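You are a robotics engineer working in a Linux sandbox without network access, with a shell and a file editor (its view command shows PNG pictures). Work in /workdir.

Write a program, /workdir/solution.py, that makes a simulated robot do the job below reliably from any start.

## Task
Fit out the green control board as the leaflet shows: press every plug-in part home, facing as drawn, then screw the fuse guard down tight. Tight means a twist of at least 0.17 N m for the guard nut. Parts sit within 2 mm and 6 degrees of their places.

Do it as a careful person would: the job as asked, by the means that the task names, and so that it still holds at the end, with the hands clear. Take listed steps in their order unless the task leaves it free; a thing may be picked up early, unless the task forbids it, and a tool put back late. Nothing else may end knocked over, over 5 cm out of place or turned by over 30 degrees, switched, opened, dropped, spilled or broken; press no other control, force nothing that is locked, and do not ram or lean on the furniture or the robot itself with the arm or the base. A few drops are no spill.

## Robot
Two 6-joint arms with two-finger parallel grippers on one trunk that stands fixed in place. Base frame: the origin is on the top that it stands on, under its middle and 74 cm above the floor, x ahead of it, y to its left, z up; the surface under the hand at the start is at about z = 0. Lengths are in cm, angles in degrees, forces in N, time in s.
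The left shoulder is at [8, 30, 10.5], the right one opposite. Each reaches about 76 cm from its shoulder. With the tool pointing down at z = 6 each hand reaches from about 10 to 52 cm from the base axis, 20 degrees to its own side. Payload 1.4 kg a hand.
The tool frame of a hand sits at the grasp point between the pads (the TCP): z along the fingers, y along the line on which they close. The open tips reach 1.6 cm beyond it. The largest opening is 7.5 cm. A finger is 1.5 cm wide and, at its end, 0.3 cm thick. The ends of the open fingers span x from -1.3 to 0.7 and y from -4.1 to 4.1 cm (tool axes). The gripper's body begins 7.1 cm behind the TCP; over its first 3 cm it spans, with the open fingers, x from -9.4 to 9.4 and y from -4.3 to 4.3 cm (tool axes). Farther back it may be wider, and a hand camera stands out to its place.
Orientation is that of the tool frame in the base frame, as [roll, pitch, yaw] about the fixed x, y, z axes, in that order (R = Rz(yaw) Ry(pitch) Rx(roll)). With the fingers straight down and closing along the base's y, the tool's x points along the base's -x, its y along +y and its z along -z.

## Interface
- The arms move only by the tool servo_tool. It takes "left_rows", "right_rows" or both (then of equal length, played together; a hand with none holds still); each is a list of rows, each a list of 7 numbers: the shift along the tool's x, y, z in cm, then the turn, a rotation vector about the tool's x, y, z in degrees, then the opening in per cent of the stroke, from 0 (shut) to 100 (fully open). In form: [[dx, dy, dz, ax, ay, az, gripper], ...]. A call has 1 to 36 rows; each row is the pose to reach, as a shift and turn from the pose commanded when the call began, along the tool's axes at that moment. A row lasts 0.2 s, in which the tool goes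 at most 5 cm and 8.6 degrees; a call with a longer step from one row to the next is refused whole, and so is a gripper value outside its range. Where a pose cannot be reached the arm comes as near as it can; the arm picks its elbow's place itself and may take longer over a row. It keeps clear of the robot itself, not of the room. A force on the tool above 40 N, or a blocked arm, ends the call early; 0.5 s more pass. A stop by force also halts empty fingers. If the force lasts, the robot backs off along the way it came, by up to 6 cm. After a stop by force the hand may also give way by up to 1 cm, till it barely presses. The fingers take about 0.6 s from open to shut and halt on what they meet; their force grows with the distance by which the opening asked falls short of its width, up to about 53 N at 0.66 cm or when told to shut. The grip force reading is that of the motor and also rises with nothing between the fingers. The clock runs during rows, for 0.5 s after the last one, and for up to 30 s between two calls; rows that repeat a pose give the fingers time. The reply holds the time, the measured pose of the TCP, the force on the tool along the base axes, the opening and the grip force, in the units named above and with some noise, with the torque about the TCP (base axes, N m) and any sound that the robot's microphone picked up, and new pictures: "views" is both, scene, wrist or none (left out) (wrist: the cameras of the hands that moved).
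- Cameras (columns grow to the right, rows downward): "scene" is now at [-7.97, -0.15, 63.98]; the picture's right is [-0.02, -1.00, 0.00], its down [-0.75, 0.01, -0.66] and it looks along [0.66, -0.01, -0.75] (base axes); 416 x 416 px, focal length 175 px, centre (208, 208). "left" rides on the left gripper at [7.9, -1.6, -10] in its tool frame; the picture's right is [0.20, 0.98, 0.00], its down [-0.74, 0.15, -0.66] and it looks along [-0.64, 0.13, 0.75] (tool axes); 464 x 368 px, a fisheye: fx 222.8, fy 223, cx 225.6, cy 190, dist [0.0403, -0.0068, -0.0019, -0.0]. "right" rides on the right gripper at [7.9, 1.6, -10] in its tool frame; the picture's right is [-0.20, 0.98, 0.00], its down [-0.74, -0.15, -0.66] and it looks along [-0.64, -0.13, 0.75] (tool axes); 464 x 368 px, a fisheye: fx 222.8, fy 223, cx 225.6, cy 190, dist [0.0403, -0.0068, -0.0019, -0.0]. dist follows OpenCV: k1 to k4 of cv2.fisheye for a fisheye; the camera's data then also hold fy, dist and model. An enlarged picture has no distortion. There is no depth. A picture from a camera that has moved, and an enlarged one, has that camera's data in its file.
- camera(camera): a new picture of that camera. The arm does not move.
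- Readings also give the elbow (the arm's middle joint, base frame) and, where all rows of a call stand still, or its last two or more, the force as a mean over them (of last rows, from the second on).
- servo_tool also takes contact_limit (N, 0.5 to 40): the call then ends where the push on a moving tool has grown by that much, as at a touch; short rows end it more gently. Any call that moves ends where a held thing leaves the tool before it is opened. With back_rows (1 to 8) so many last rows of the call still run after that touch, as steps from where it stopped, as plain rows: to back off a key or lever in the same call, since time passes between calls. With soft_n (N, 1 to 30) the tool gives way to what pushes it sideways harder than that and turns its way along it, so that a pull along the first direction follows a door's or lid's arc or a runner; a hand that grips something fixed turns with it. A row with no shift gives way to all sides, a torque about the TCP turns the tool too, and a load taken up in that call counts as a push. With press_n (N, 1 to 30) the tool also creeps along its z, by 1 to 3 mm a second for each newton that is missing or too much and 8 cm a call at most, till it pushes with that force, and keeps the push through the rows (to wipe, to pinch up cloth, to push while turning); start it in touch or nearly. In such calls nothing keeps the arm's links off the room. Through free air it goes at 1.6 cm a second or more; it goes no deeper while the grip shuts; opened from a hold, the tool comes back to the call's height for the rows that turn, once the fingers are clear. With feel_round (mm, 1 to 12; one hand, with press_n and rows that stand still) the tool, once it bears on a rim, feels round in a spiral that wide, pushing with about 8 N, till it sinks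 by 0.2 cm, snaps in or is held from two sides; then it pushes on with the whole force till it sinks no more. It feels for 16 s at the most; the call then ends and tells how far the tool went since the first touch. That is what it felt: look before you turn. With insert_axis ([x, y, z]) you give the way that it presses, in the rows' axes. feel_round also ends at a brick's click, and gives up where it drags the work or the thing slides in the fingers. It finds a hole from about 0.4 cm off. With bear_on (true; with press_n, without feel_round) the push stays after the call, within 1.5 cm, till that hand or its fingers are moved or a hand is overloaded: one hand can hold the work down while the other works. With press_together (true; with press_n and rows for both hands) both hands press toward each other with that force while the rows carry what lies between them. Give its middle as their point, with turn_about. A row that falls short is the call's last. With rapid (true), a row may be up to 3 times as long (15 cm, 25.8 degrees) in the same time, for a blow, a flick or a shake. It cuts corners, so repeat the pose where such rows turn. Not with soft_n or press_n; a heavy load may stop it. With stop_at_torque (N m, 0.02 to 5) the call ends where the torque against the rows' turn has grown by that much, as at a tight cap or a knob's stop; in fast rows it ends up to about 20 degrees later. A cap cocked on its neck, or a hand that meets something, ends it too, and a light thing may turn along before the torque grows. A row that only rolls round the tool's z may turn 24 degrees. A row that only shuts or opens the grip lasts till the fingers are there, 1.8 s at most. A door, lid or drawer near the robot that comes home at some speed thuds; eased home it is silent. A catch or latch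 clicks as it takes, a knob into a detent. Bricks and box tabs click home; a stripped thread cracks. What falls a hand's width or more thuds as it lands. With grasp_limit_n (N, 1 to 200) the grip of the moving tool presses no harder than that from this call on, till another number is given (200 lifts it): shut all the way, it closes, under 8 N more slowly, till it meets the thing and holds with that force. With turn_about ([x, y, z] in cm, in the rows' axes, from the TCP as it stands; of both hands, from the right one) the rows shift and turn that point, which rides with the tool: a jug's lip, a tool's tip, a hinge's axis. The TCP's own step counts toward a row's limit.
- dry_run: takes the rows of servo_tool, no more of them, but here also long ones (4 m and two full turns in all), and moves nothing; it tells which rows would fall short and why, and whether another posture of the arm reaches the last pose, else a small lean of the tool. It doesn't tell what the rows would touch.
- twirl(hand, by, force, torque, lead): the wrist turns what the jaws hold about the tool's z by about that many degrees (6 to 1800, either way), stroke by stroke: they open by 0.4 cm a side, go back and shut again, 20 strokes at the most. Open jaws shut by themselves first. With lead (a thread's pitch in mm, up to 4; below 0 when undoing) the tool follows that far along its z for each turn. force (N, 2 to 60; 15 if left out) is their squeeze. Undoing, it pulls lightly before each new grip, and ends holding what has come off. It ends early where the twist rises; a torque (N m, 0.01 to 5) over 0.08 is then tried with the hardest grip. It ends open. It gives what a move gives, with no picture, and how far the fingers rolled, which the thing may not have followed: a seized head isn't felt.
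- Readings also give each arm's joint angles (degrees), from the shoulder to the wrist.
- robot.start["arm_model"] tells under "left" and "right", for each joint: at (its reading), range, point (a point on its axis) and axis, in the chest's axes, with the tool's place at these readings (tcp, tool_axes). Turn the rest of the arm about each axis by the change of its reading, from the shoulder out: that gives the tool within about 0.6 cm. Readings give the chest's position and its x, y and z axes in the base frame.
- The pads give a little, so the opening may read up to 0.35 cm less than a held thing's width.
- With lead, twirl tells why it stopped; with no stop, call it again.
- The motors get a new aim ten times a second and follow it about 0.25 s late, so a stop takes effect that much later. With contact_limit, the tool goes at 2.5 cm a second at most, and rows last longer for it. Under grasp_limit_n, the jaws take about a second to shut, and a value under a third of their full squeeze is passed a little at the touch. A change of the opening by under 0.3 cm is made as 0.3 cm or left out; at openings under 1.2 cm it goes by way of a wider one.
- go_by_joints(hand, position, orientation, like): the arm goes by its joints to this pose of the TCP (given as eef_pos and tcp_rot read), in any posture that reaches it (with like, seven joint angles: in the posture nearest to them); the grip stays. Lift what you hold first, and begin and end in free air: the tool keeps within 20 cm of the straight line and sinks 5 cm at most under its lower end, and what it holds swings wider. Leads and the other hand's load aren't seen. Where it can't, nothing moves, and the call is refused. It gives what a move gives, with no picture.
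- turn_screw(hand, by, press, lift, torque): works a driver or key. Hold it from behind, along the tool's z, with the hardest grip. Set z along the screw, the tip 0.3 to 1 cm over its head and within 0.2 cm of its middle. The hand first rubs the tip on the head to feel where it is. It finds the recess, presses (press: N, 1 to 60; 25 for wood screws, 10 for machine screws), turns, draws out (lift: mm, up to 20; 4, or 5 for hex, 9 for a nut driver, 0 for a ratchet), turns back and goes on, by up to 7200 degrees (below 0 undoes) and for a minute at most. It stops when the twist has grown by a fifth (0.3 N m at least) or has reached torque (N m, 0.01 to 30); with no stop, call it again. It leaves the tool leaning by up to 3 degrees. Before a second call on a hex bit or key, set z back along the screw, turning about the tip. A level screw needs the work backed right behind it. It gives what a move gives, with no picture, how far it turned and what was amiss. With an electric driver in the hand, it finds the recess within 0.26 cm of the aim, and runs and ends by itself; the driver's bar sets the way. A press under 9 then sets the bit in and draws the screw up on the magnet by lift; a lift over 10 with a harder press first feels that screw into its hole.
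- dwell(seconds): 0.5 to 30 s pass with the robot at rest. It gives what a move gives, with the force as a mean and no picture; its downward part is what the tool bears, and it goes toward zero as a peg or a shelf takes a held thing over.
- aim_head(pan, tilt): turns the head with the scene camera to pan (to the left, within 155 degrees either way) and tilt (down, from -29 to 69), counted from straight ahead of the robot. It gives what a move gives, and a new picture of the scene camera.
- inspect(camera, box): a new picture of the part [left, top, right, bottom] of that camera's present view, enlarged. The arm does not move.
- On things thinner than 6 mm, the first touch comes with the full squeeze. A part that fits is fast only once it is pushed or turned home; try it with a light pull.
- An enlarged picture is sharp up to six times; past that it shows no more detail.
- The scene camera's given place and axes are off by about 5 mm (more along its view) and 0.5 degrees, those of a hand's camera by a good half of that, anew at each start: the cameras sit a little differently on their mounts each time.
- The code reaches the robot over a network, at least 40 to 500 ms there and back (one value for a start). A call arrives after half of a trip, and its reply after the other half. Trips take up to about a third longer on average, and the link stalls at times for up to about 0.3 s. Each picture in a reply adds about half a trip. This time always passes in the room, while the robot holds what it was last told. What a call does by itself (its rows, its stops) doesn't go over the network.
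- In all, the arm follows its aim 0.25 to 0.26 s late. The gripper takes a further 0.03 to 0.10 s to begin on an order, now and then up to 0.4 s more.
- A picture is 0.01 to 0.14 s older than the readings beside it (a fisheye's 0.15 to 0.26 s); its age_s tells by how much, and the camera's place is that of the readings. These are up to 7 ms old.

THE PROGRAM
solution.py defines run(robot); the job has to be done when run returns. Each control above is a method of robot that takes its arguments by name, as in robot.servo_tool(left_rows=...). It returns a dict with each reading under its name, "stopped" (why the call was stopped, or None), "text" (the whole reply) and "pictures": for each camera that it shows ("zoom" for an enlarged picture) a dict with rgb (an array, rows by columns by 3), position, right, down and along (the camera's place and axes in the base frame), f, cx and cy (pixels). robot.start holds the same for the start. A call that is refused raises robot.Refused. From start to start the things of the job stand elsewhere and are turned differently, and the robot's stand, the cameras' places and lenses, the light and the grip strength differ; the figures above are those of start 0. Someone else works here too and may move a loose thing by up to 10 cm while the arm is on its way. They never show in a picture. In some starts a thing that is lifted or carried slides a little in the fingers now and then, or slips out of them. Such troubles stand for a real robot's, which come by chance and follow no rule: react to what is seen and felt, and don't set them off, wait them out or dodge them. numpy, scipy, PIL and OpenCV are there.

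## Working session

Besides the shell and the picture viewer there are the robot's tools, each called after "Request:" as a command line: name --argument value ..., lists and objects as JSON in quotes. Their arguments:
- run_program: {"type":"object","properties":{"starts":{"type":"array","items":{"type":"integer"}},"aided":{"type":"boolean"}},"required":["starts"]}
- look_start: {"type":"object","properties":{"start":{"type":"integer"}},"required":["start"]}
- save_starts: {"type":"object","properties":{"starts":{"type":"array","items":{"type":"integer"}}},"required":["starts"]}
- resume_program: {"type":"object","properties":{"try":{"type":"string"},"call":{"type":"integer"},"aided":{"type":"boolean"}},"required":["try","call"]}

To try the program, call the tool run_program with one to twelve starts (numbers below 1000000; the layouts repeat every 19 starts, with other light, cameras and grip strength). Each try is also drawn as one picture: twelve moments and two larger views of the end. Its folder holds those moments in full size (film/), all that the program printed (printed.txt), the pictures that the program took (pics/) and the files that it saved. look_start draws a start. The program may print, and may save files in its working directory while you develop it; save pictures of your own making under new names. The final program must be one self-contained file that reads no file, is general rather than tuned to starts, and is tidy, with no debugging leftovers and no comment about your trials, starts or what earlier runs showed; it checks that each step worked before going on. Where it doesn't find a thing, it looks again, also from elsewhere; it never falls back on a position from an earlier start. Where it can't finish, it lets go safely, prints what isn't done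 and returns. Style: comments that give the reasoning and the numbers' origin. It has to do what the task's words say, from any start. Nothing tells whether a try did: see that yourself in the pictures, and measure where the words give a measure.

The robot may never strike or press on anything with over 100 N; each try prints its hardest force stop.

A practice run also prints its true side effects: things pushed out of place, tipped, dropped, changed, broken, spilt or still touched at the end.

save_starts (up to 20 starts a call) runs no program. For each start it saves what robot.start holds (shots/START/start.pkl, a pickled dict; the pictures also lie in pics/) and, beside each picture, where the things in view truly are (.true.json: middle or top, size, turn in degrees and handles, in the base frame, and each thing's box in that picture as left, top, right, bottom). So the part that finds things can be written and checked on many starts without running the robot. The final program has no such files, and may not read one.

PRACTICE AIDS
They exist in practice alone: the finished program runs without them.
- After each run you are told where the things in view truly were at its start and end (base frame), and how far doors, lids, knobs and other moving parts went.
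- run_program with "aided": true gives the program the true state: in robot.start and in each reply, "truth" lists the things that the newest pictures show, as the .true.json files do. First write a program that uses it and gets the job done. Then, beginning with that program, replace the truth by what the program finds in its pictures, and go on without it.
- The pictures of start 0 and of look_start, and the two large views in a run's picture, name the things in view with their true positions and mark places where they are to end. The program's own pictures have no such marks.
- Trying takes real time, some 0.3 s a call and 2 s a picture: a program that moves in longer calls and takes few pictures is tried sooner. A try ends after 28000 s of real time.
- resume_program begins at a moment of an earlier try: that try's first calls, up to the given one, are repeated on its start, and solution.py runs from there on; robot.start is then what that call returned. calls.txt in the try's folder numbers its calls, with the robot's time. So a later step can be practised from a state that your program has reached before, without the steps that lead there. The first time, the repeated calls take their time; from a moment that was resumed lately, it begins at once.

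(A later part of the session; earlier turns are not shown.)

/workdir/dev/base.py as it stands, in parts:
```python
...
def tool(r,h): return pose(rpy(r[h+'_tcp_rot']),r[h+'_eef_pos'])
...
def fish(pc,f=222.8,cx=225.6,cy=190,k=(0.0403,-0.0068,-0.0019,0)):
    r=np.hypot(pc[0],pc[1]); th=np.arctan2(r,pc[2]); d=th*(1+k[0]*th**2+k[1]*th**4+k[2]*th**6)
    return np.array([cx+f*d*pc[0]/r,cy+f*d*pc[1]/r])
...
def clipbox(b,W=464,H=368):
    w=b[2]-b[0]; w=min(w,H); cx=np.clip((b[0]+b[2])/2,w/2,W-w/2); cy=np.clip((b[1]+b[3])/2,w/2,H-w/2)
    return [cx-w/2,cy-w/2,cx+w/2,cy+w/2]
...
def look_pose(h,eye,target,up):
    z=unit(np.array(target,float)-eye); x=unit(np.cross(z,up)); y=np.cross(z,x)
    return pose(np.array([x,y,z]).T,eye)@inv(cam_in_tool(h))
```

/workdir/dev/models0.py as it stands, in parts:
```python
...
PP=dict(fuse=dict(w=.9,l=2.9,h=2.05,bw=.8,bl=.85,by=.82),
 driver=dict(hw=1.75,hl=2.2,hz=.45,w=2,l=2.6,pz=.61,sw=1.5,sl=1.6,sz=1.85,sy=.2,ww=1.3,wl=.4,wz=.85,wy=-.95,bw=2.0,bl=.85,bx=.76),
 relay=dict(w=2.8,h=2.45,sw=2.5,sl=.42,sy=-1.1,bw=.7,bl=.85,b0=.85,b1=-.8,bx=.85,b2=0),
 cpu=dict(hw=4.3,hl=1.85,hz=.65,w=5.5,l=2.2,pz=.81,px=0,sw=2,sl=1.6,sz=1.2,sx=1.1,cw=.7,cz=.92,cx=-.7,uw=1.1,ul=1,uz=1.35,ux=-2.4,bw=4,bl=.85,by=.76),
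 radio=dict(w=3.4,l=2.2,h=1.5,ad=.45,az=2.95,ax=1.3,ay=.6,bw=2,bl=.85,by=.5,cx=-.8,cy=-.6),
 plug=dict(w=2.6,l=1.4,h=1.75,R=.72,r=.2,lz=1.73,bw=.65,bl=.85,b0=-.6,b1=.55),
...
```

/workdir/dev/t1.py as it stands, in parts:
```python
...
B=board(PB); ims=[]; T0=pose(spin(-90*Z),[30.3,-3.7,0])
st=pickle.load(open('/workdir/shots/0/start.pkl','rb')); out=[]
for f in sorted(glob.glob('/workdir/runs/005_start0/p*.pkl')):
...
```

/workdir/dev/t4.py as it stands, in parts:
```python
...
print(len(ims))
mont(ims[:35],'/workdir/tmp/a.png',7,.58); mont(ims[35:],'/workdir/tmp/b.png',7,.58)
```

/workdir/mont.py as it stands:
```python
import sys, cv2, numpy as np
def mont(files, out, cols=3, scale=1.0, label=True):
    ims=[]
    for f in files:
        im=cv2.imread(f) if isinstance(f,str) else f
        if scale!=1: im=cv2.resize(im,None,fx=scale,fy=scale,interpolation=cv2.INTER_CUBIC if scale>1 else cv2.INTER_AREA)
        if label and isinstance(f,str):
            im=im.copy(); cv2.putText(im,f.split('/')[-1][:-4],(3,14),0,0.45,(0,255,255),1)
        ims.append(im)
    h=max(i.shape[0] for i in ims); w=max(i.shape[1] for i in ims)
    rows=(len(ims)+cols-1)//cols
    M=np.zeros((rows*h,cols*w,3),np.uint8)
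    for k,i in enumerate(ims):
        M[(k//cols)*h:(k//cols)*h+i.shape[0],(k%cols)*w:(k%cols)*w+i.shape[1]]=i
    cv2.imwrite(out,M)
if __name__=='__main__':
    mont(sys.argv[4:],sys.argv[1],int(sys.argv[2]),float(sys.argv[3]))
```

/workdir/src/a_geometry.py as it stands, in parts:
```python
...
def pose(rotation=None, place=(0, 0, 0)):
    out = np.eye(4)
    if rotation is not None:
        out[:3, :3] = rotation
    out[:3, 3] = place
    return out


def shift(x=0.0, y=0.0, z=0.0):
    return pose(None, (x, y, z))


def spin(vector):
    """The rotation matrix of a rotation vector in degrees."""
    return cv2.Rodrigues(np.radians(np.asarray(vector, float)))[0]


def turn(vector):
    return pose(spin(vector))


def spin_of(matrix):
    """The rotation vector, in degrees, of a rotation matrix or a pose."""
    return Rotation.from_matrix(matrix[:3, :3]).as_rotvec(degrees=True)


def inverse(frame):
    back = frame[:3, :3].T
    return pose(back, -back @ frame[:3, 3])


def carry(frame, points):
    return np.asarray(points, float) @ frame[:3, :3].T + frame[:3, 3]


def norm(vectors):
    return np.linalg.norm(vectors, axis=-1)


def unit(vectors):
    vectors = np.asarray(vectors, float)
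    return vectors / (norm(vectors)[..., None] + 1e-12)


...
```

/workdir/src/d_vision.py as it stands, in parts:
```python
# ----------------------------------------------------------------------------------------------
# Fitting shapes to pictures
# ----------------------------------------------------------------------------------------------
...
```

View /workdir/tmp/b.png

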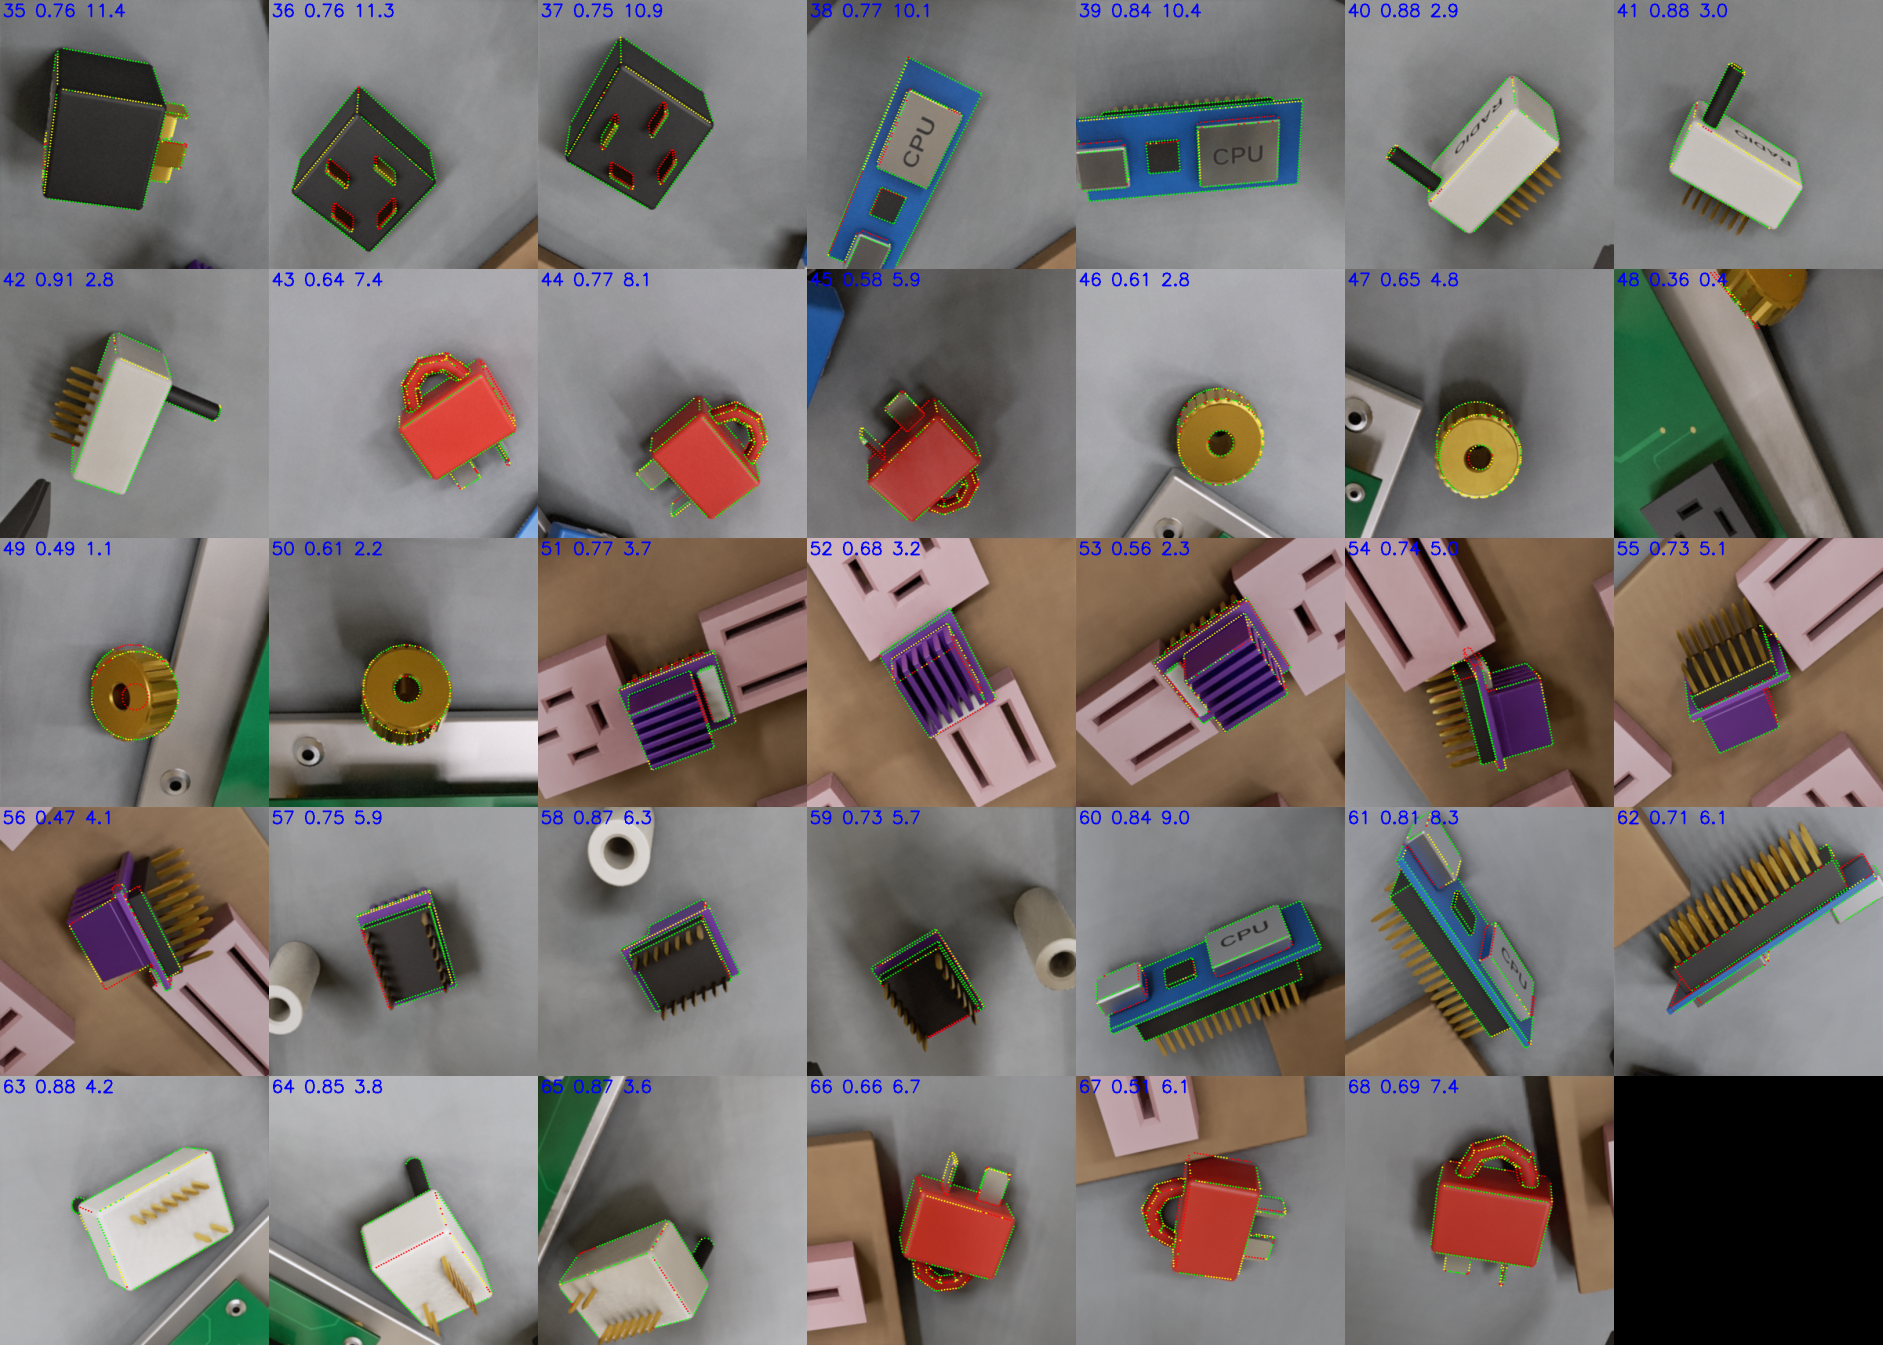

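```bash
cd /workdir/dev
cat > t6.py <<'E'
from eng import *
st=pickle.load(open('/workdir/shots/0/start.pkl','rb'))
print([ (j['range']) for j in st['arm_model']['left']['joints']] if 'joints' in st['arm_model']['left'] else st['arm_model']['left'])
p=st['pictures']['left']; print({k:v for k,v in p.items() if k!='rgb'})
im=np.full((900,1700,3),255,'uint8'); U=lambda p:(int(850-p[1]*12),int(850-p[0]*12))
col=dict(white=(150,150,150),yellow=(0,200,220),green=(0,180,0),orange=(0,120,255),blue=(255,80,0),driver=(200,0,160),cube=(0,0,0),processor=(255,200,0),radio=(180,180,255),arming=(0,0,255),guard=(0,130,160),fuse=(0,80,140))
for k in range(19):
    T={}
    for f in glob.glob(f'/workdir/shots/{k}/pics/*.true.json'):
        d=json.load(open(f)); d=d.get('things',d) if isinstance(d,dict) else d
        for t in d: T[(t['name'],tuple(t['centre']))]=t
    odd=[]
    for t in T.values():
        c=col.get(t['name'].split()[0])
        if c is None or 'board' in t['name']: continue
        cv2.circle(im,U(t['centre']),6,c,-1); cv2.putText(im,str(k),U(np.array(t['centre'])+[0,-.6,0]),0,.35,(0,0,0),1)
for s in(-1,1):
    for r in(10,20,40,52): cv2.circle(im,U((6,30*s)),r*12,(200,200,200),1)
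for x in range(0,70,10): cv2.putText(im,str(x),U((x,69)),0,.5,(0,0,0),1)
for y in range(-60,70,10): cv2.putText(im,str(y),U((-3,y)),0,.5,(0,0,0),1)
cv2.imwrite('/workdir/tmp/a.png',im)
E
python3 t6.py
```

```text
{'at': [0.63, 24.91, 0.0, 76.29, 78.56, 88.99, 1.18], 'range': [[-148.0, 173.0], [-88.0, 118.0], [0.0, 0.0], [2.0, 175.0], [-88.0, 88.0], [2.0, 178.0], [-118.0, 118.0]], 'point': [[6.0, 30.0, -4.09], [8.0, 29.98, 0.0], [8.0, 29.98, 0.0], [19.12, 29.85, 23.95], [44.32, 29.58, 25.07], [48.3, 29.54, 17.69], [44.36, 29.52, 14.14]], 'axis': [[0.0, 0.0, -1.0], [0.011, 0.9999, 0.0], [0.0, 0.0, 0.0], [0.011, 0.9999, 0.0], [0.011, 0.9999, 0.0], [0.9999, -0.011, 0.0041], [-0.0039, 0.0176, 0.9998]], 'slides': [False, False, False, False, False, False, False], 'tcp': [40.01, 29.24, 1.03], 'tool_axes': [[-0.9999, -0.0097, -0.0038], [-0.0096, 0.9998, -0.0176], [0.0039, -0.0176, -0.9998]]}
{'position': array([32.01, 27.71, 21.62]), 'right': array([-0.211,  0.977, -0.019]), 'down': array([0.736, 0.172, 0.655]), 'along': array([ 0.643,  0.124, -0.755]), 'f': 222.8, 'cx': 225.6, 'cy': 190.0, 'fy': 223.0, 'dist': array([ 0.04 , -0.007, -0.002, -0.   ]), 'model': 'fisheye', 'age_s': 0.186}
```

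View /workdir/tmp/a.png

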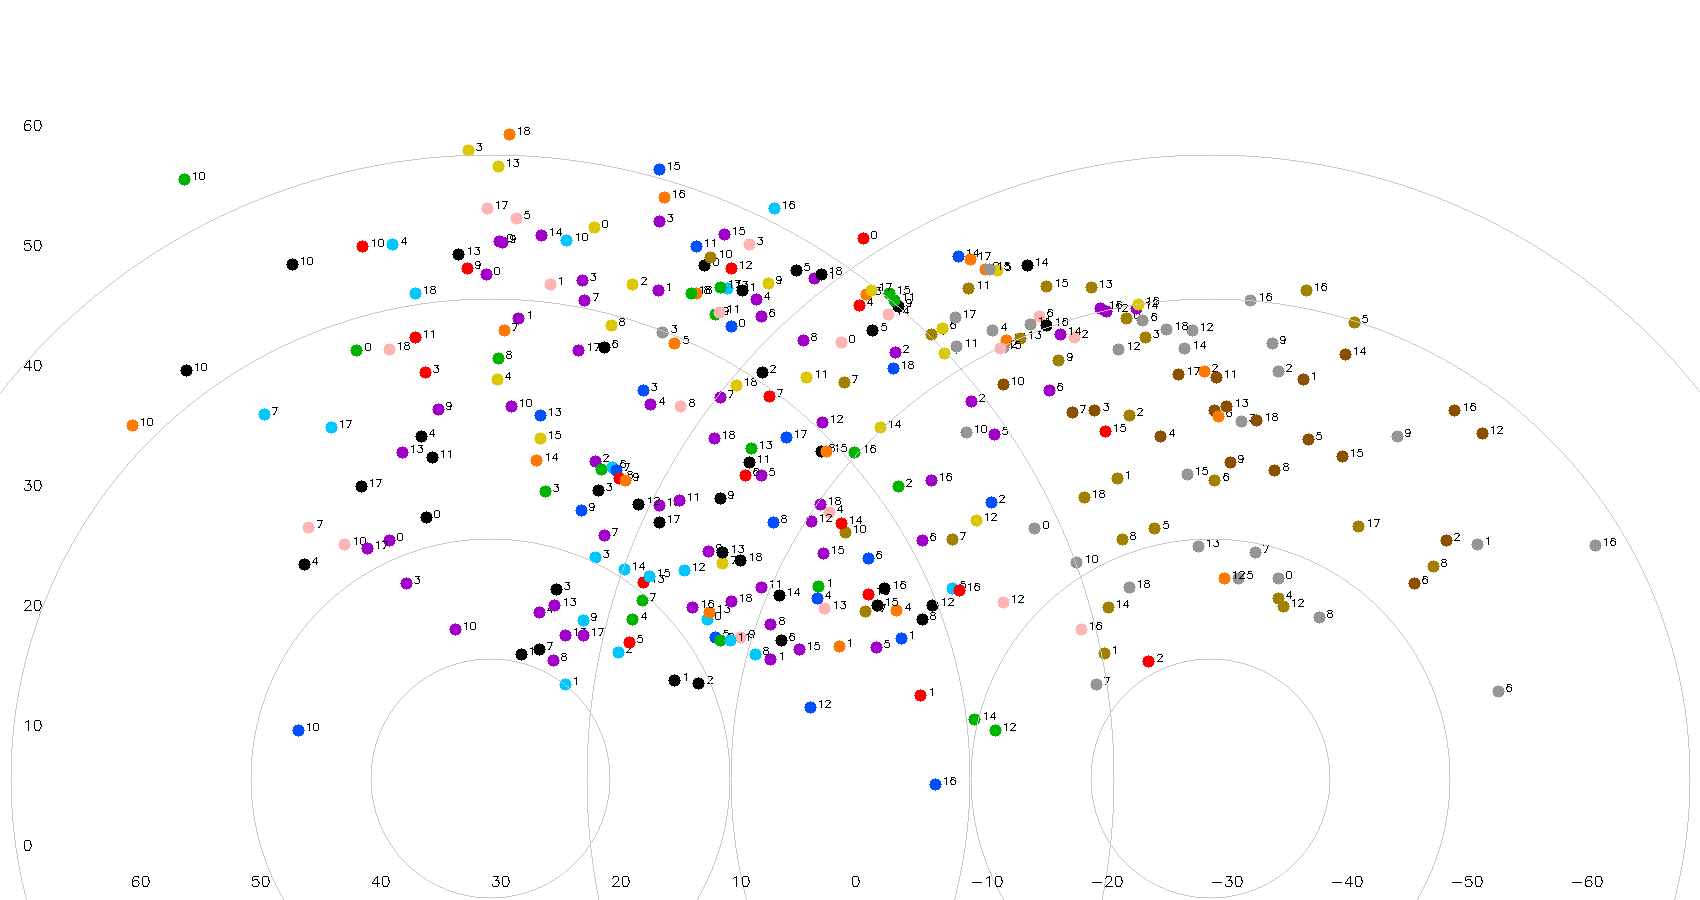

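```bash
cd /workdir; cat > src/e_arms.py <<'E'
# ----------------------------------------------------------------------------------------------
# The arms' geometry, from robot.start["arm_model"]. Joint angles here count from a straight arm
# that points up; the readings' third joint, which is fixed, is left out.
# ----------------------------------------------------------------------------------------------

BASES = {"left": np.array([6.0, 30.0, 10.5]), "right": np.array([6.0, -30.0, 10.5])}
SHOULDER, UPPER_ARM, FOREARM, WRIST = 2.0, 26.4, 25.22, 7.43
TOOL = np.array([4.4, 0.0, 16.59])
LIMITS = np.array([[-125, -88, -11.7, -74.3, -88, -118], [125, 118, 161.3, 101.7, 88, 118]])
AXES = [Z, Y, Y, Y, -X, Z]
LINKS = [(0, 0, 0), (SHOULDER, 0, 0), (0, 0, UPPER_ARM), (0, 0, FOREARM), (0, 0, WRIST), (0, 0, 0)]


def links(hand, joints):
    """The poses of the six links and of the tool, for one set of joint angles or many."""
    joints = np.radians(joints)
    frame, frames = pose(None, BASES[hand]), []
    for i, (axis, link) in enumerate(zip(AXES, LINKS)):
        across = np.cross(np.eye(3), axis)
        step = np.zeros(joints.shape[:-1] + (4, 4)) + pose(None, link)
        a = joints[..., i, None, None]
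        step[..., :3, :3] += np.sin(a) * across + (1 - np.cos(a)) * (across @ across)
        frame = frame @ step
        frames.append(frame)
    return frames + [frame @ pose(None, TOOL)]


def tool_at(hand, joints):
    return links(hand, joints)[-1]


def joints_for(hand, tool):
    """The joint angles for one pose of the tool or many, with the elbow up; nan beyond reach."""
    x, z = tool[..., :3, 0], tool[..., :3, 2]
    wrist = tool[..., :3, 3] - tool[..., :3, :3] @ TOOL - BASES[hand]
    pan = np.arctan2(wrist[..., 1], wrist[..., 0])
    ahead = np.stack([np.cos(pan), np.sin(pan), 0 * pan], -1)
    side = np.cross(Z, ahead)
    swerve = (z * side).sum(-1)
    along = unit(z - swerve[..., None] * side)
    end = wrist - WRIST * along
    out, up = (end * ahead).sum(-1) - SHOULDER, end[..., 2]
    bend = (out ** 2 + up ** 2 - UPPER_ARM ** 2 - FOREARM ** 2) / (2 * UPPER_ARM * FOREARM)
    elbow = np.arccos(np.where(np.abs(bend) < 1, bend, np.nan))
    lift = np.arctan2(out, up) - np.arctan2(FOREARM * np.sin(elbow), UPPER_ARM + FOREARM * np.cos(elbow))
    nod = (np.arctan2((along * ahead).sum(-1), along[..., 2]) - lift - elbow + np.pi) % (2 * np.pi) - np.pi
    level = np.cross(side, along)
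    roll = np.arctan2((x * np.cross(z, level)).sum(-1), (x * level).sum(-1))
    return np.degrees(np.stack([pan, lift, elbow, nod, np.arcsin(np.clip(swerve, -1, 1)), roll], -1))


def leeway(joints):
    """How many degrees the joint that is nearest to a limit has left."""
    return np.nan_to_num(np.minimum(joints - LIMITS[0], LIMITS[1] - joints).min(-1), nan=-99.0)


def camera_pose(picture):
    u, _, v = np.linalg.svd(np.array([picture["right"], picture["down"], picture["along"]], float).T)
    return pose(u @ v, picture["position"])


def read_pose(reading, hand):
    rotation = Rotation.from_euler("xyz", reading[hand + "_tcp_rot"], degrees=True).as_matrix()
    return pose(rotation, reading[hand + "_eef_pos"])
E
cat > dev/rig0.py <<'E'
from eng import *
import warnings
class Arm:
    def __init__(s,rig,name):
        s.rig,s.name=rig,name; s.grip=100; s.aim=None
        s.lag=np.array([-np.array([.42,1.1,1.0,1.4,1.05,1.0]),[.42,1.0,1.0,1.4,1.05,1.0]])
        s.mount=inverse(read_pose(rig.last,name))@camera_pose(rig.last['pictures'][name])
    @property
    def q(s): return joints_for(s.name,read_pose(s.rig.last,s.name))
    def sync(s,q):
        T=tool_at(s.name,q)
        with warnings.catch_warnings():
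            warnings.simplefilter('ignore'); e=Rotation.from_matrix(T[:3,:3]).as_euler('xyz',degrees=True)
        s.rig.call('go_by_joints',hand=s.name,position=T[:3,3].tolist(),orientation=e.tolist()); s.aim=np.array(q,float)
    def play(s,path,**k):
        back=inverse(tool_at(s.name,s.aim)); rows=[[*D[:3,3].tolist(),*spin_of(D).tolist(),s.grip] for D in back@tool_at(s.name,np.array(path))]
        s.aim=np.array(path[-1]); return s.rig.call('servo_tool',**{s.name+'_rows':rows},**k)
    def glide(s,q,pace=2.4,rest=1):
        for n in range(1,36):
            t=np.linspace(0,1,n+1); t=.5*t+.5*(.5-.5*np.cos(np.pi*t)); P=s.aim+t[:,None]*(q-s.aim); T=tool_at(s.name,P)
            g=np.array([gap(a,b) for a,b in zip(T,T[1:])])/[4.9,8.4]
            if g.max()<pace: break
        return s.play(list(P[1:])+[q]*rest,**({'rapid':True} if g.max()>1 else {}))
    def toward(s,goal,rest=1):
        q=s.q; miss=goal-q; way=np.sign(miss); lag=np.where(way>0,s.lag[1],s.lag[0])
        leaning=way*(s.aim-q)>.6*way*lag
        new=np.where(leaning&(np.abs(miss)<2),s.aim+miss,goal+lag*.85)
        new=np.where(np.abs(miss)<[.04,.05,.05,.08,.08,.2],q+.6*(s.aim-q),new)
        return s.glide(new,rest=rest)
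class Rig:
    def __init__(s,robot):
        s.robot=robot; s.last=robot.start; s.arms={h:Arm(s,h) for h in('left','right')}; s.n=0
    def call(s,name,**k):
        r=getattr(s.robot,name)(**k)
        if 'left_eef_pos' in r: s.last=r
        return r
    def snap(s,cam,box=None,**extra):
        r=s.robot.camera(camera=cam) if box is None else s.robot.inspect(camera=cam,box=[float(b) for b in box])
        p=dict(r['pictures'][cam if box is None else 'zoom']); p.update(cam=cam,box=box,**extra)
        p['read']={k:v for k,v in s.last.items() if k not in('pictures','text')}
        s.n+=1; pickle.dump(p,open(f'p{s.n:03d}.pkl','wb')); return p
    def boxat(s,h,P,half):
        from base import fish,clipbox
        pc=carry(inverse(read_pose(s.last,h)@s.arms[h].mount),P); u=fish(pc); w=max(222.8*np.arctan(half/norm(pc)),39)
        return clipbox([u[0]-w,u[1]-w,u[0]+w,u[1]+w])
def startno(): return int(os.getcwd().split('start')[-1].split('_')[0])
E
cat > solution.py <<'E'
import sys; sys.path.insert(0,'/workdir/dev')
from rig0 import *
def run(robot):
    R=Rig(robot); k=startno(); rng=np.random.default_rng(k); L=open('log.txt','w')
    pickle.dump(dict(robot.start),open('start.pkl','wb'))
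    PARK={'left':np.array([20,-15,90,75,0,0.]),'right':np.array([-20,-15,90,75,0,0.])}
    for h,a in R.arms.items(): a.sync(PARK[h])
    B=np.array([31.3,-3.8,2])
    for h,a in R.arms.items():
        n=0
        while n<22:
            aimp=B+[rng.uniform(-4,4),rng.uniform(-6,6),0]
            Rm=spin(rng.normal(size=3)*[18,18,0])@spin(Z*rng.uniform(-180,180))@np.diag([-1.,1,-1])
            pc=np.array([rng.uniform(-4,3),rng.uniform(-3,3),rng.uniform(7,16)])
            T=pose(Rm,aimp-Rm@pc); q=joints_for(h,T)
            if not leeway(q)>6 or T[2,3]<10 or (T@a.mount)[2,3]<13 or carry(T,[-9.4,0,-7])[2]<11: continue
            P=tool_at(h,np.linspace(a.aim,q,20))
            if min(P[:,2,3].min(),(P@a.mount)[:,2,3].min()-2,(P@shift(-9.4,0,-7))[:,2,3].min())<9: continue
            t0=R.last['clock']; a.glide(q,rest=2); q1=a.q; R.call('dwell',seconds=.5); n+=1
            print('long',h,round(R.last['clock']-t0,1),R.last['stopped'],q1-q,a.q-q,file=L)
            R.snap(h,R.boxat(h,aimp,9),aim=a.aim,tag='long')
            if n%4==0:
                for i in range(3):
                    G=shift(*rng.normal(size=3)*.25)@tool_at(h,a.q)@turn(rng.normal(size=3)*.7); g=joints_for(h,G); e=[]
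                    for j in range(5):
                        a.toward(g); e.append(gap(tool_at(h,a.q),G)); print('   ',g-a.q,a.aim-a.q,file=L)
                    print('small',h,np.round(np.array(e).T,2).tolist(),file=L,flush=True)
                    R.snap(h,R.boxat(h,aimp,9),aim=a.aim,tag='small')
        a.glide(PARK[h])
    if k==0:
        a=R.arms['left']
        from base import look_pose
        for up in([0,0,-1],):
            T=look_pose('left',np.array([38,-2,12.]),[62,-8,6],np.array(up))
        R.call('aim_head',pan=-5,tilt=38)
E
sed -i '/if k==0:/,$d' solution.py; echo ok
```

```text
ok
```

Request:
run_program --starts '[0,19,38,57]'

```text
start 0: the simulator could not run this start; take another

start 19: the simulator could not run this start; take another

start 38: the program ran to its end; ended at 347 s after 316 calls; force stops 0; side effects: none; picture: runs/009_start38/film.png
truly, at the start (base frame, cm): white standoff middle [26.8, -15.4, 2.3], turned -126.0 degrees; white standoff middle [22.6, -35.7, 1.7], turned 45.0 degrees; fuse guard middle [36.6, -30.4, 2.3], turned -90.0 degrees; yellow fuse middle [51.9, 21.3, 0.5], turned 101.0 degrees; green fuse middle [41.6, 41.1, 0.5], turned 111.0 degrees; orange fuse middle [48.4, -11.3, 0.5], turned -171.0 degrees; blue fuse middle [43.6, 9.9, 0.5], turned 146.0 degrees; driver module middle [48.0, 30.3, 1.3], turned -1.0 degrees; driver module middle [25.8, 38.4, 1.4], turned -159.0 degrees; driver module middle [50.7, 29.2, 1.4], turned -169.0 degrees; cube relay middle [27.7, 35.3, 1.8], turned 89.0 degrees; cube relay middle [48.7, 12.1, 1.7], turned 96.0 degrees; processor module middle [19.2, 11.9, 1.1], turned 144.0 degrees; radio module middle [42.3, 0.7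, 1.1], turned -52.0 degrees; arming plug middle [51.0, -1.1, 0.7], turned 114.0 degrees; guard nut middle [44.3, -23.0, 0.8], turned -16.0 degrees
truly, at the end (base frame, cm): white standoff middle [22.6, -35.7, 1.7], turned 45.0 degrees; fuse guard middle [36.6, -30.4, 2.3], turned -90.0 degrees; yellow fuse middle [51.9, 21.3, 0.5], turned 101.0 degrees; green fuse middle [41.6, 41.1, 0.5], turned 111.0 degrees; orange fuse middle [48.4, -11.3, 0.5], turned -171.0 degrees; blue fuse middle [43.6, 9.9, 0.5], turned 146.0 degrees; driver module middle [48.0, 30.3, 1.3], turned -1.0 degrees; driver module middle [25.8, 38.4, 1.4], turned -159.0 degrees; driver module middle [50.7, 29.2, 1.4], turned -169.0 degrees; cube relay middle [27.7, 35.3, 1.8], turned 89.0 degrees; cube relay middle [48.7, 12.1, 1.7], turned 96.0 degrees; processor module middle [19.2, 11.9, 1.1], turned 144.0 degrees; radio module middle [42.3, 0.7, 1.1], turned -52.0 degrees; arming plug middle [51.0, -1.1, 0.7], turned 114.0 degrees; guard nut middle [44.3, -23.0, 0.8], turned -16.0 degrees; guard nut middle [21.4, -40.7, 0.8], turned 24.0 degrees

start 57: the program ran to its end; ended at 331 s after 316 calls; force stops 0; side effects: none; picture: runs/009_start57/film.png
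truly, at the start (base frame, cm): white standoff middle [26.8, -15.4, 2.3], turned -126.0 degrees; white standoff middle [22.6, -35.7, 1.7], turned 45.0 degrees; fuse guard middle [36.6, -30.4, 2.3], turned -90.0 degrees; yellow fuse middle [51.9, 21.3, 0.5], turned 101.0 degrees; green fuse middle [41.6, 41.1, 0.5], turned 111.0 degrees; orange fuse middle [48.4, -11.3, 0.5], turned -171.0 degrees; blue fuse middle [43.6, 9.9, 0.5], turned 146.0 degrees; driver module middle [48.0, 30.3, 1.3], turned -1.0 degrees; driver module middle [25.8, 38.4, 1.4], turned -159.0 degrees; driver module middle [50.7, 29.2, 1.4], turned -169.0 degrees; cube relay middle [27.7, 35.3, 1.8], turned 89.0 degrees; cube relay middle [48.7, 12.1, 1.7], turned 96.0 degrees; processor module middle [19.2, 11.9, 1.1], turned 144.0 degrees; radio module middle [42.3, 0.7, 1.1], turned -52.0 degrees; arming plug middle [51.0, -1.1, 0.7], turned 114.0 degrees; guard nut middle [44.3, -23.0, 0.8], turned -16.0 degrees
truly, at the end (base frame, cm): white standoff middle [26.8, -15.4, 2.3], turned -126.0 degrees; white standoff middle [22.6, -35.7, 1.7], turned 45.0 degrees; fuse guard middle [36.6, -30.4, 2.3], turned -90.0 degrees; yellow fuse middle [51.9, 21.3, 0.5], turned 101.0 degrees; green fuse middle [41.6, 41.1, 0.5], turned 111.0 degrees; orange fuse middle [48.4, -11.3, 0.5], turned -171.0 degrees; blue fuse middle [43.6, 9.9, 0.5], turned 146.0 degrees; driver module middle [48.0, 30.3, 1.3], turned -1.0 degrees; driver module middle [25.8, 38.4, 1.4], turned -159.0 degrees; driver module middle [50.7, 29.2, 1.4], turned -169.0 degrees; cube relay middle [27.7, 35.3, 1.8], turned 89.0 degrees; cube relay middle [48.7, 12.1, 1.7], turned 96.0 degrees; processor module middle [19.2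, 11.9, 1.1], turned 144.0 degrees; radio module middle [42.3, 0.7, 1.1], turned -52.0 degrees; arming plug middle [51.0, -1.1, 0.7], turned 114.0 degrees; guard nut middle [44.3, -23.0, 0.8], turned -16.0 degrees
```

```bash
cd /workdir; ls runs/009_start0 runs/009_start19 2>/dev/null | head; cat runs/009_start0/printed.txt 2>/dev/null | tail -5; free -m; grep long runs/009_start38/log.txt | head -8; grep small runs/009_start{38,57}/log.txt | cut -d: -f2 | awk 'NR%3==0'; grep -v long runs/009_start38/log.txt | head -18
```

```text
runs/009_start0:
log.txt
p001.pkl
p002.pkl
p003.pkl
p004.pkl
p005.pkl
p006.pkl
p007.pkl
p008.pkl
               total        used        free      shared  buff/cache   available
Mem:            3984         347        3553          13         304        3637
Swap:              0           0           0
long left 4.3 None [-0.138 -0.929  1.034 -1.249 -0.802 -1.003] [-0.167 -0.924  1.029 -1.272 -0.665 -1.005]
long left 4.4 None [-0.404 -1.092  1.083  0.435  0.989  0.932] [-0.414 -1.068  1.024  0.471  0.987  0.821]
long left 3.1 None [-0.045  0.719 -1.004  1.524 -0.884  0.862] [-0.078  0.726 -0.99   1.382 -0.717  0.881]
long left 4.7 None [ 0.616 -1.354  1.399 -1.396  0.666 -0.807] [ 0.611 -1.323  1.331 -1.27   0.617 -0.625]
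long left 3.4 None [ 0.33   0.927 -1.135  1.346 -0.961  1.238] [ 0.3    0.986 -1.186  1.403 -0.803  1.02 ]
long left 3.1 None [-0.022 -0.2    1.244 -1.604  0.974 -1.171] [ 0.006 -0.317  1.402 -1.762  0.847 -0.962]
long left 3.0 None [ 0.511  1.824 -1.006 -0.996 -0.818 -0.874] [ 0.526  1.755 -1.019 -0.928 -0.875 -0.676]
long left 3.5 None [ 0.095 -1.401  1.242 -1.628  1.099 -0.999] [ 0.118 -1.372  1.19  -1.51   0.87  -0.872]
small left [[0.18, 0.13, 0.16, 0.24, 0.31], [0.51, 0.44, 0.42, 0.11, 0.6]]
small left [[0.17, 0.12, 0.04, 0.02, 0.05], [0.52, 0.28, 0.09, 0.15, 0.07]]
small left [[0.22, 0.2, 0.19, 0.14, 0.1], [0.48, 0.26, 0.33, 0.32, 0.22]]
small left [[0.17, 0.12, 0.11, 0.22, 0.17], [0.48, 0.51, 0.05, 0.53, 0.15]]
small left [[0.17, 0.07, 0.14, 0.05, 0.06], [0.06, 0.23, 0.12, 0.16, 0.32]]
small right [[0.06, 0.13, 0.09, 0.07, 0.11], [0.28, 0.23, 0.18, 0.31, 0.21]]
small right [[0.2, 0.09, 0.19, 0.21, 0.24], [0.24, 0.05, 0.31, 0.23, 0.35]]
small right [[0.05, 0.13, 0.04, 0.12, 0.03], [0.46, 0.42, 0.14, 0.45, 0.14]]
small right [[0.12, 0.19, 0.29, 0.12, 0.15], [0.58, 0.46, 0.59, 0.14, 0.44]]
small right [[0.5, 0.23, 0.14, 0.07, 0.11], [0.66, 0.3, 0.16, 0.22, 0.16]]
small left [[0.09, 0.02, 0.09, 0.09, 0.08], [0.12, 0.26, 0.18, 0.25, 0.2]]
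small left [[0.23, 0.07, 0.05, 0.05, 0.04], [0.22, 0.18, 0.11, 0.04, 0.04]]
small left [[0.15, 0.11, 0.13, 0.14, 0.19], [0.23, 0.29, 0.21, 0.28, 0.23]]
small left [[0.31, 0.31, 0.11, 0.06, 0.02], [0.41, 0.45, 0.14, 0.15, 0.07]]
small left [[0.79, 0.24, 0.24, 0.22, 0.22], [1.16, 0.43, 0.31, 0.31, 0.36]]
small right [[0.29, 0.23, 0.09, 0.15, 0.15], [0.71, 0.37, 0.45, 0.46, 0.52]]
small right [[0.08, 0.13, 0.1, 0.11, 0.09], [0.31, 0.28, 0.14, 0.18, 0.2]]
small right [[0.13, 0.08, 0.15, 0.09, 0.04], [0.45, 0.32, 0.22, 0.4, 0.17]]
small right [[0.28, 0.19, 0.34, 0.39, 0.12], [0.53, 0.3, 0.39, 0.71, 0.37]]
small right [[0.26, 0.11, 0.23, 0.14, 0.06], [0.59, 0.37, 0.49, 0.41, 0.18]]
    [ 0.117 -0.397 -0.187 -0.174  0.101  0.047] [-0.493 -1.332  0.663 -1.364  0.994  0.672]
    [-0.246 -0.299 -0.263  0.01  -0.214  0.081] [ 0.111 -1.631 -1.113 -1.354  0.78   0.437]
    [ 0.085 -0.332 -0.06  -0.065  0.003  0.063] [-0.272 -1.964 -1.173 -0.887 -0.89   0.244]
    [-0.186  0.095  0.09   0.054 -0.092  0.108] [ 0.171 -1.868 -1.083 -0.413 -0.629  0.192]
    [ 0.121  0.038 -0.271  0.163  0.206  0.126] [-0.236  0.888  0.579 -0.139 -0.687  0.134]
small left [[0.46, 0.45, 0.3, 0.22, 0.2], [0.77, 0.69, 0.45, 0.4, 0.25]]
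    [ 0.215  0.487 -0.83   0.437 -0.313  0.291] [ 0.572  1.375 -1.68   1.627 -0.999  1.141]
    [-0.023 -0.188  0.59  -0.506  0.234 -0.205] [ 0.549  1.187 -1.09   1.121 -0.765  0.936]
    [-0.051 -0.039 -0.04  -0.216 -0.141 -0.016] [ 0.302 -0.974  0.81  -1.406  0.751 -0.866]
    [ 0.202 -0.114  0.1   -0.095  0.2   -0.084] [-0.155 -0.659  0.626 -1.501 -0.693 -0.588]
    [-0.043 -0.054 -0.01   0.167 -0.117 -0.027] [ 0.314 -0.989  0.616 -1.334  0.775 -0.295]
small left [[0.2, 0.14, 0.15, 0.22, 0.09], [0.29, 0.31, 0.34, 0.39, 0.17]]
    [ 0.17   0.644 -0.755  0.582 -0.174  0.037] [ 0.483  1.494 -1.605  1.772 -1.067  0.887]
    [ 0.105 -0.239  0.268 -0.468 -0.031  0.059] [ 0.588  1.256 -1.337  1.304 -1.098  0.554]
    [-0.139 -0.161  0.224 -0.404 -0.038  0.111] [ 0.45  -1.096  1.074 -1.594 -0.666  0.384]
    [ 0.189 -0.133 -0.276  0.374 -0.12   0.101] [-0.168 -1.229  0.798 -1.22  -0.482  0.221]
    [-0.15  -0.129 -0.185 -0.237  0.169  0.062] [ 0.207 -1.358 -1.035  0.953 -0.724  0.093]
small left [[0.18, 0.13, 0.16, 0.24, 0.31], [0.51, 0.44, 0.42, 0.11, 0.6]]
```

```bash
cd /workdir; for k in 0 19; do ls -la --time-style=full-iso runs/009_start$k | tail -2; tail -2 runs/009_start$k/log.txt | cut -c1-150; done; ps aux --sort=-%cpu | head -5 | cut -c1-170
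cd dev; python3 - <<'E'
from rig0 import *
for k in (0,19):
    p=pickle.load(open(sorted(glob.glob(f'/workdir/runs/009_start{k}/p*.pkl'))[-1],'rb')); st=pickle.load(open(f'/workdir/runs/009_start{k}/start.pkl','rb'))
    h=p['cam']; T=tool_at(h,p['aim']); m=inverse(read_pose(st,h))@camera_pose(st['pictures'][h])
    print(k,h,p['tag'],T[2,3],(T@m)[2,3]-2,(T@shift(-9.4,0,-7))[2,3])
E
```

```text
-rw-r--r--  1 agent agent    1760 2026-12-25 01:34:10.023739430 +0000 solution.py
-rw-r--r--  1 agent agent 1548581 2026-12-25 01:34:10.945385786 +0000 start.pkl
    [ 0.045  0.157 -0.198  0.114  0.04  -0.074] [-0.312  1.08   0.331  0.371 -0.313  0.2  ]
small right [[0.16, 0.13, 0.08, 0.08, 0.05], [0.42, 0.27, 0.14, 0.07, 0.14]]
-rw-r--r--  1 agent agent    1760 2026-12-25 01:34:09.445730505 +0000 solution.py
-rw-r--r--  1 agent agent 1548586 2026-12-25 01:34:10.350747171 +0000 start.pkl
    [-0.058  0.127 -0.132 -0.033 -0.019 -0.178] [ 0.299  1.476 -1.325 -1.223  0.544 -0.193]
small left [[0.1, 0.09, 0.07, 0.17, 0.09], [0.3, 0.3, 0.31, 0.34, 0.12]]
USER       PID %CPU %MEM    VSZ   RSS TTY      STAT START   TIME COMMAND
root         1  0.2  0.3  64812 12860 ?        S<Ll 00:44   1:06 /process_api --firecracker-init --addr 0.0.0.0:2024 --max-ws-buffer-size 32768 --block-local-connections 
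root      2237  0.1  0.0      0     0 ?        I    09:20   0:00 [kdamond.0]
root      2193  0.0  0.0      0     0 ?        I    09:20   0:00 [kworker/1:0-mm_percpu_wq]
0 right small 8.566521067625473 16.47196442081234 15.600382228674514
19 left small 8.760441625581095 14.590740124327926 17.911519768703958
```

```bash
cd /workdir
cat >> dev/eng.py <<'E'
def watchdog(seconds):
    import threading,faulthandler
    def bite():
        time.sleep(seconds); faulthandler.dump_traceback(file=open('watchdog.txt','w')); os._exit(3)
    threading.Thread(target=bite,daemon=True).start()
E
cd dev; cat > t7.py <<'E'
import re,numpy as np
np.set_printoptions(precision=2,suppress=True,linewidth=170)
for k in(0,19,38,57):
  seqs={'left':[],'right':[]}; cur=[]
  for l in open(f'/workdir/runs/009_start{k}/log.txt'):
    if l.startswith('   '): cur.append(np.array(re.findall(r'-?\d+\.\d*',l),float).reshape(2,6))
    elif l.startswith('small'): seqs[l.split()[1]].append(np.array(cur)); cur=[]
  for h,S in seqs.items():
    if not S: continue
    S=np.array(S); q=-S[:,:,0]; lag=S[:,:,1]; dq=np.diff(q,axis=1); da=np.diff(q+lag,axis=1); lag1=lag[:,1:]
    W=[];N=[];B=[]
    for j in range(6):
        w=[];n=[];b=[]
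        for g in range(0,len(S),3):
            d=dq[g:g+3,:,j].ravel(); L=lag1[g:g+3,:,j].ravel(); up=L[d>.1]; dn=L[d<-.1]
            if len(up) and len(dn): w.append((up.mean()-dn.mean())/2); b.append((up.mean()+dn.mean())/2)
            for x in(up,dn):
                if len(x)>1: n+=list((x-x.mean())*np.sqrt(len(x)/(len(x)-1)))
        W.append('%.2f±%.2f'%(np.mean(w),np.std(w)) if w else '-'); N.append(np.std(n) if n else 0); B.append(np.std(b) if b else 0)
    print(k,h,W,'noise',np.array(N),'bias sd',np.array(B))
    if k==57 and h=='right':
        for j in(0,1,3):
            print('j',j); 
            for g in range(3,9): print('  da',da[g,:,j],'dq',dq[g,:,j],'lag',lag[g,:,j])
E
python3 t7.py 2>/dev/null
```

```text
0 left ['0.24±0.05', '0.91±0.30', '0.70±0.26', '0.98±0.17', '0.67±0.15', '0.37±0.30'] noise [0.15 1.01 0.68 0.38 0.63 0.48] bias sd [0.03 0.17 0.14 0.15 0.17 0.21]
0 right ['0.17±0.09', '1.06±0.15', '0.95±0.13', '1.16±0.18', '0.69±0.11', '0.64±0.10'] noise [0.14 0.22 0.34 0.29 0.37 0.32] bias sd [0.05 0.17 0.17 0.16 0.12 0.12]
19 left ['0.22±0.00', '1.36±0.18', '0.99±0.14', '1.12±0.13', '0.63±0.08', '-0.02±0.00'] noise [0.03 0.36 0.25 0.6  0.39 0.77] bias sd [0.08 0.17 0.19 0.17 0.08 0.  ]
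38 left ['0.22±0.03', '0.99±0.48', '0.72±0.10', '1.04±0.26', '0.76±0.06', '0.91±0.01'] noise [0.09 0.34 0.57 0.43 0.3  0.11] bias sd [0.06 0.5  0.22 0.25 0.08 0.09]
38 right ['0.23±0.02', '1.15±0.04', '0.88±0.20', '0.97±0.20', '0.75±0.08', '0.53±0.20'] noise [0.08 0.35 0.58 0.33 0.28 0.27] bias sd [0.05 0.19 0.14 0.3  0.15 0.21]
57 left ['0.26±0.02', '0.86±0.44', '1.03±0.13', '1.00±0.25', '0.58±0.13', '0.57±0.15'] noise [0.12 0.54 0.5  0.63 0.48 0.7 ] bias sd [0.06 0.12 0.17 0.13 0.07 0.15]
57 right ['0.25±0.03', '0.90±0.14', '0.80±0.13', '1.02±0.13', '0.74±0.10', '0.66±0.12'] noise [0.09 0.57 0.56 0.38 0.3  0.24] bias sd [0.02 0.28 0.08 0.11 0.08 0.07]
j 0
  da [ 0.15  0.09  0.06 -0.29] dq [-0.01  0.01  0.02 -0.06] lag [-0.38 -0.21 -0.14 -0.11 -0.35]
  da [-0.13  0.83 -0.71  0.71] dq [-0.29  0.38 -0.31  0.3 ] lag [-0.48 -0.32  0.13 -0.28  0.14]
  da [-0.71  0.71 -0.71  0.71] dq [-0.34  0.33 -0.27  0.23] lag [ 0.28 -0.1   0.29 -0.15  0.34]
  da [-0.05  0.76 -0.71  0.71] dq [-0.21  0.26 -0.24  0.18] lag [-0.4  -0.24  0.27 -0.21  0.32]
  da [ 0.18 -0.21 -0.12 -0.08] dq [ 0.16  0.03 -0.03 -0.07] lag [0.51 0.52 0.29 0.2  0.19]
  da [-0.05 -0.02  0.32 -0.13] dq [ 0.02 -0.09  0.11 -0.05] lag [0.12 0.05 0.13 0.33 0.24]
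j 1
  da [-2.43 -0.28 -0.13 -0.17] dq [-0.07 -0.15  0.04 -0.09] lag [ 1.14 -1.21 -1.34 -1.52 -1.59]
  da [-0.8   2.59  0.23  0.14] dq [-1.28  0.25  0.09  0.25] lag [-1.74 -1.25  1.08  1.22  1.1 ]
  da [-0.27  0.48 -0.35 -1.44] dq [-0.05  0.07  0.1  -0.22] lag [ 0.67  0.46  0.87  0.42 -0.8 ]
  da [-0.3  -0.24  0.59  0.35] dq [-0.06 -0.24 -0.01  0.01] lag [-1.23 -1.47 -1.46 -0.87 -0.53]
  da [-0.38 -0.35  0.65  0.42] dq [-0.03 -0.39  0.06  0.  ] lag [-1.32 -1.67 -1.63 -1.04 -0.63]
  da [-0.1  -0.14 -0.09 -0.06] dq [ 0.04 -0.05 -0.03 -0.01] lag [-1.04 -1.18 -1.28 -1.34 -1.39]
j 3
  da [-0.3  -0.17 -0.14 -0.07] dq [ 0.02 -0.09  0.04  0.  ] lag [0.74 0.43 0.35 0.17 0.1 ]
  da [-0.28  2.66 -2.38  0.47] dq [-0.67  0.73 -0.35 -0.04] lag [-1.47 -1.08  0.85 -1.18 -0.67]
  da [ 2.38 -0.48 -0.27 -0.15] dq [ 0.08  0.06  0.02 -0.05] lag [-1.09  1.21  0.66  0.38  0.27]
  da [-0.4   0.67 -0.45 -1.93] dq [-0.04  0.19  0.06 -0.02] lag [ 0.99  0.63  1.11  0.6  -1.31]
  da [-2.38 -0.31  2.69 -0.5 ] dq [-0.1  -0.76  0.38  0.05] lag [ 0.78 -1.5  -1.05  1.26  0.7 ]
  da [-2.38  0.5   1.88 -2.38] dq [-0.19 -0.32  0.47 -0.29] lag [ 0.93 -1.26 -0.44  0.97 -1.12]
```

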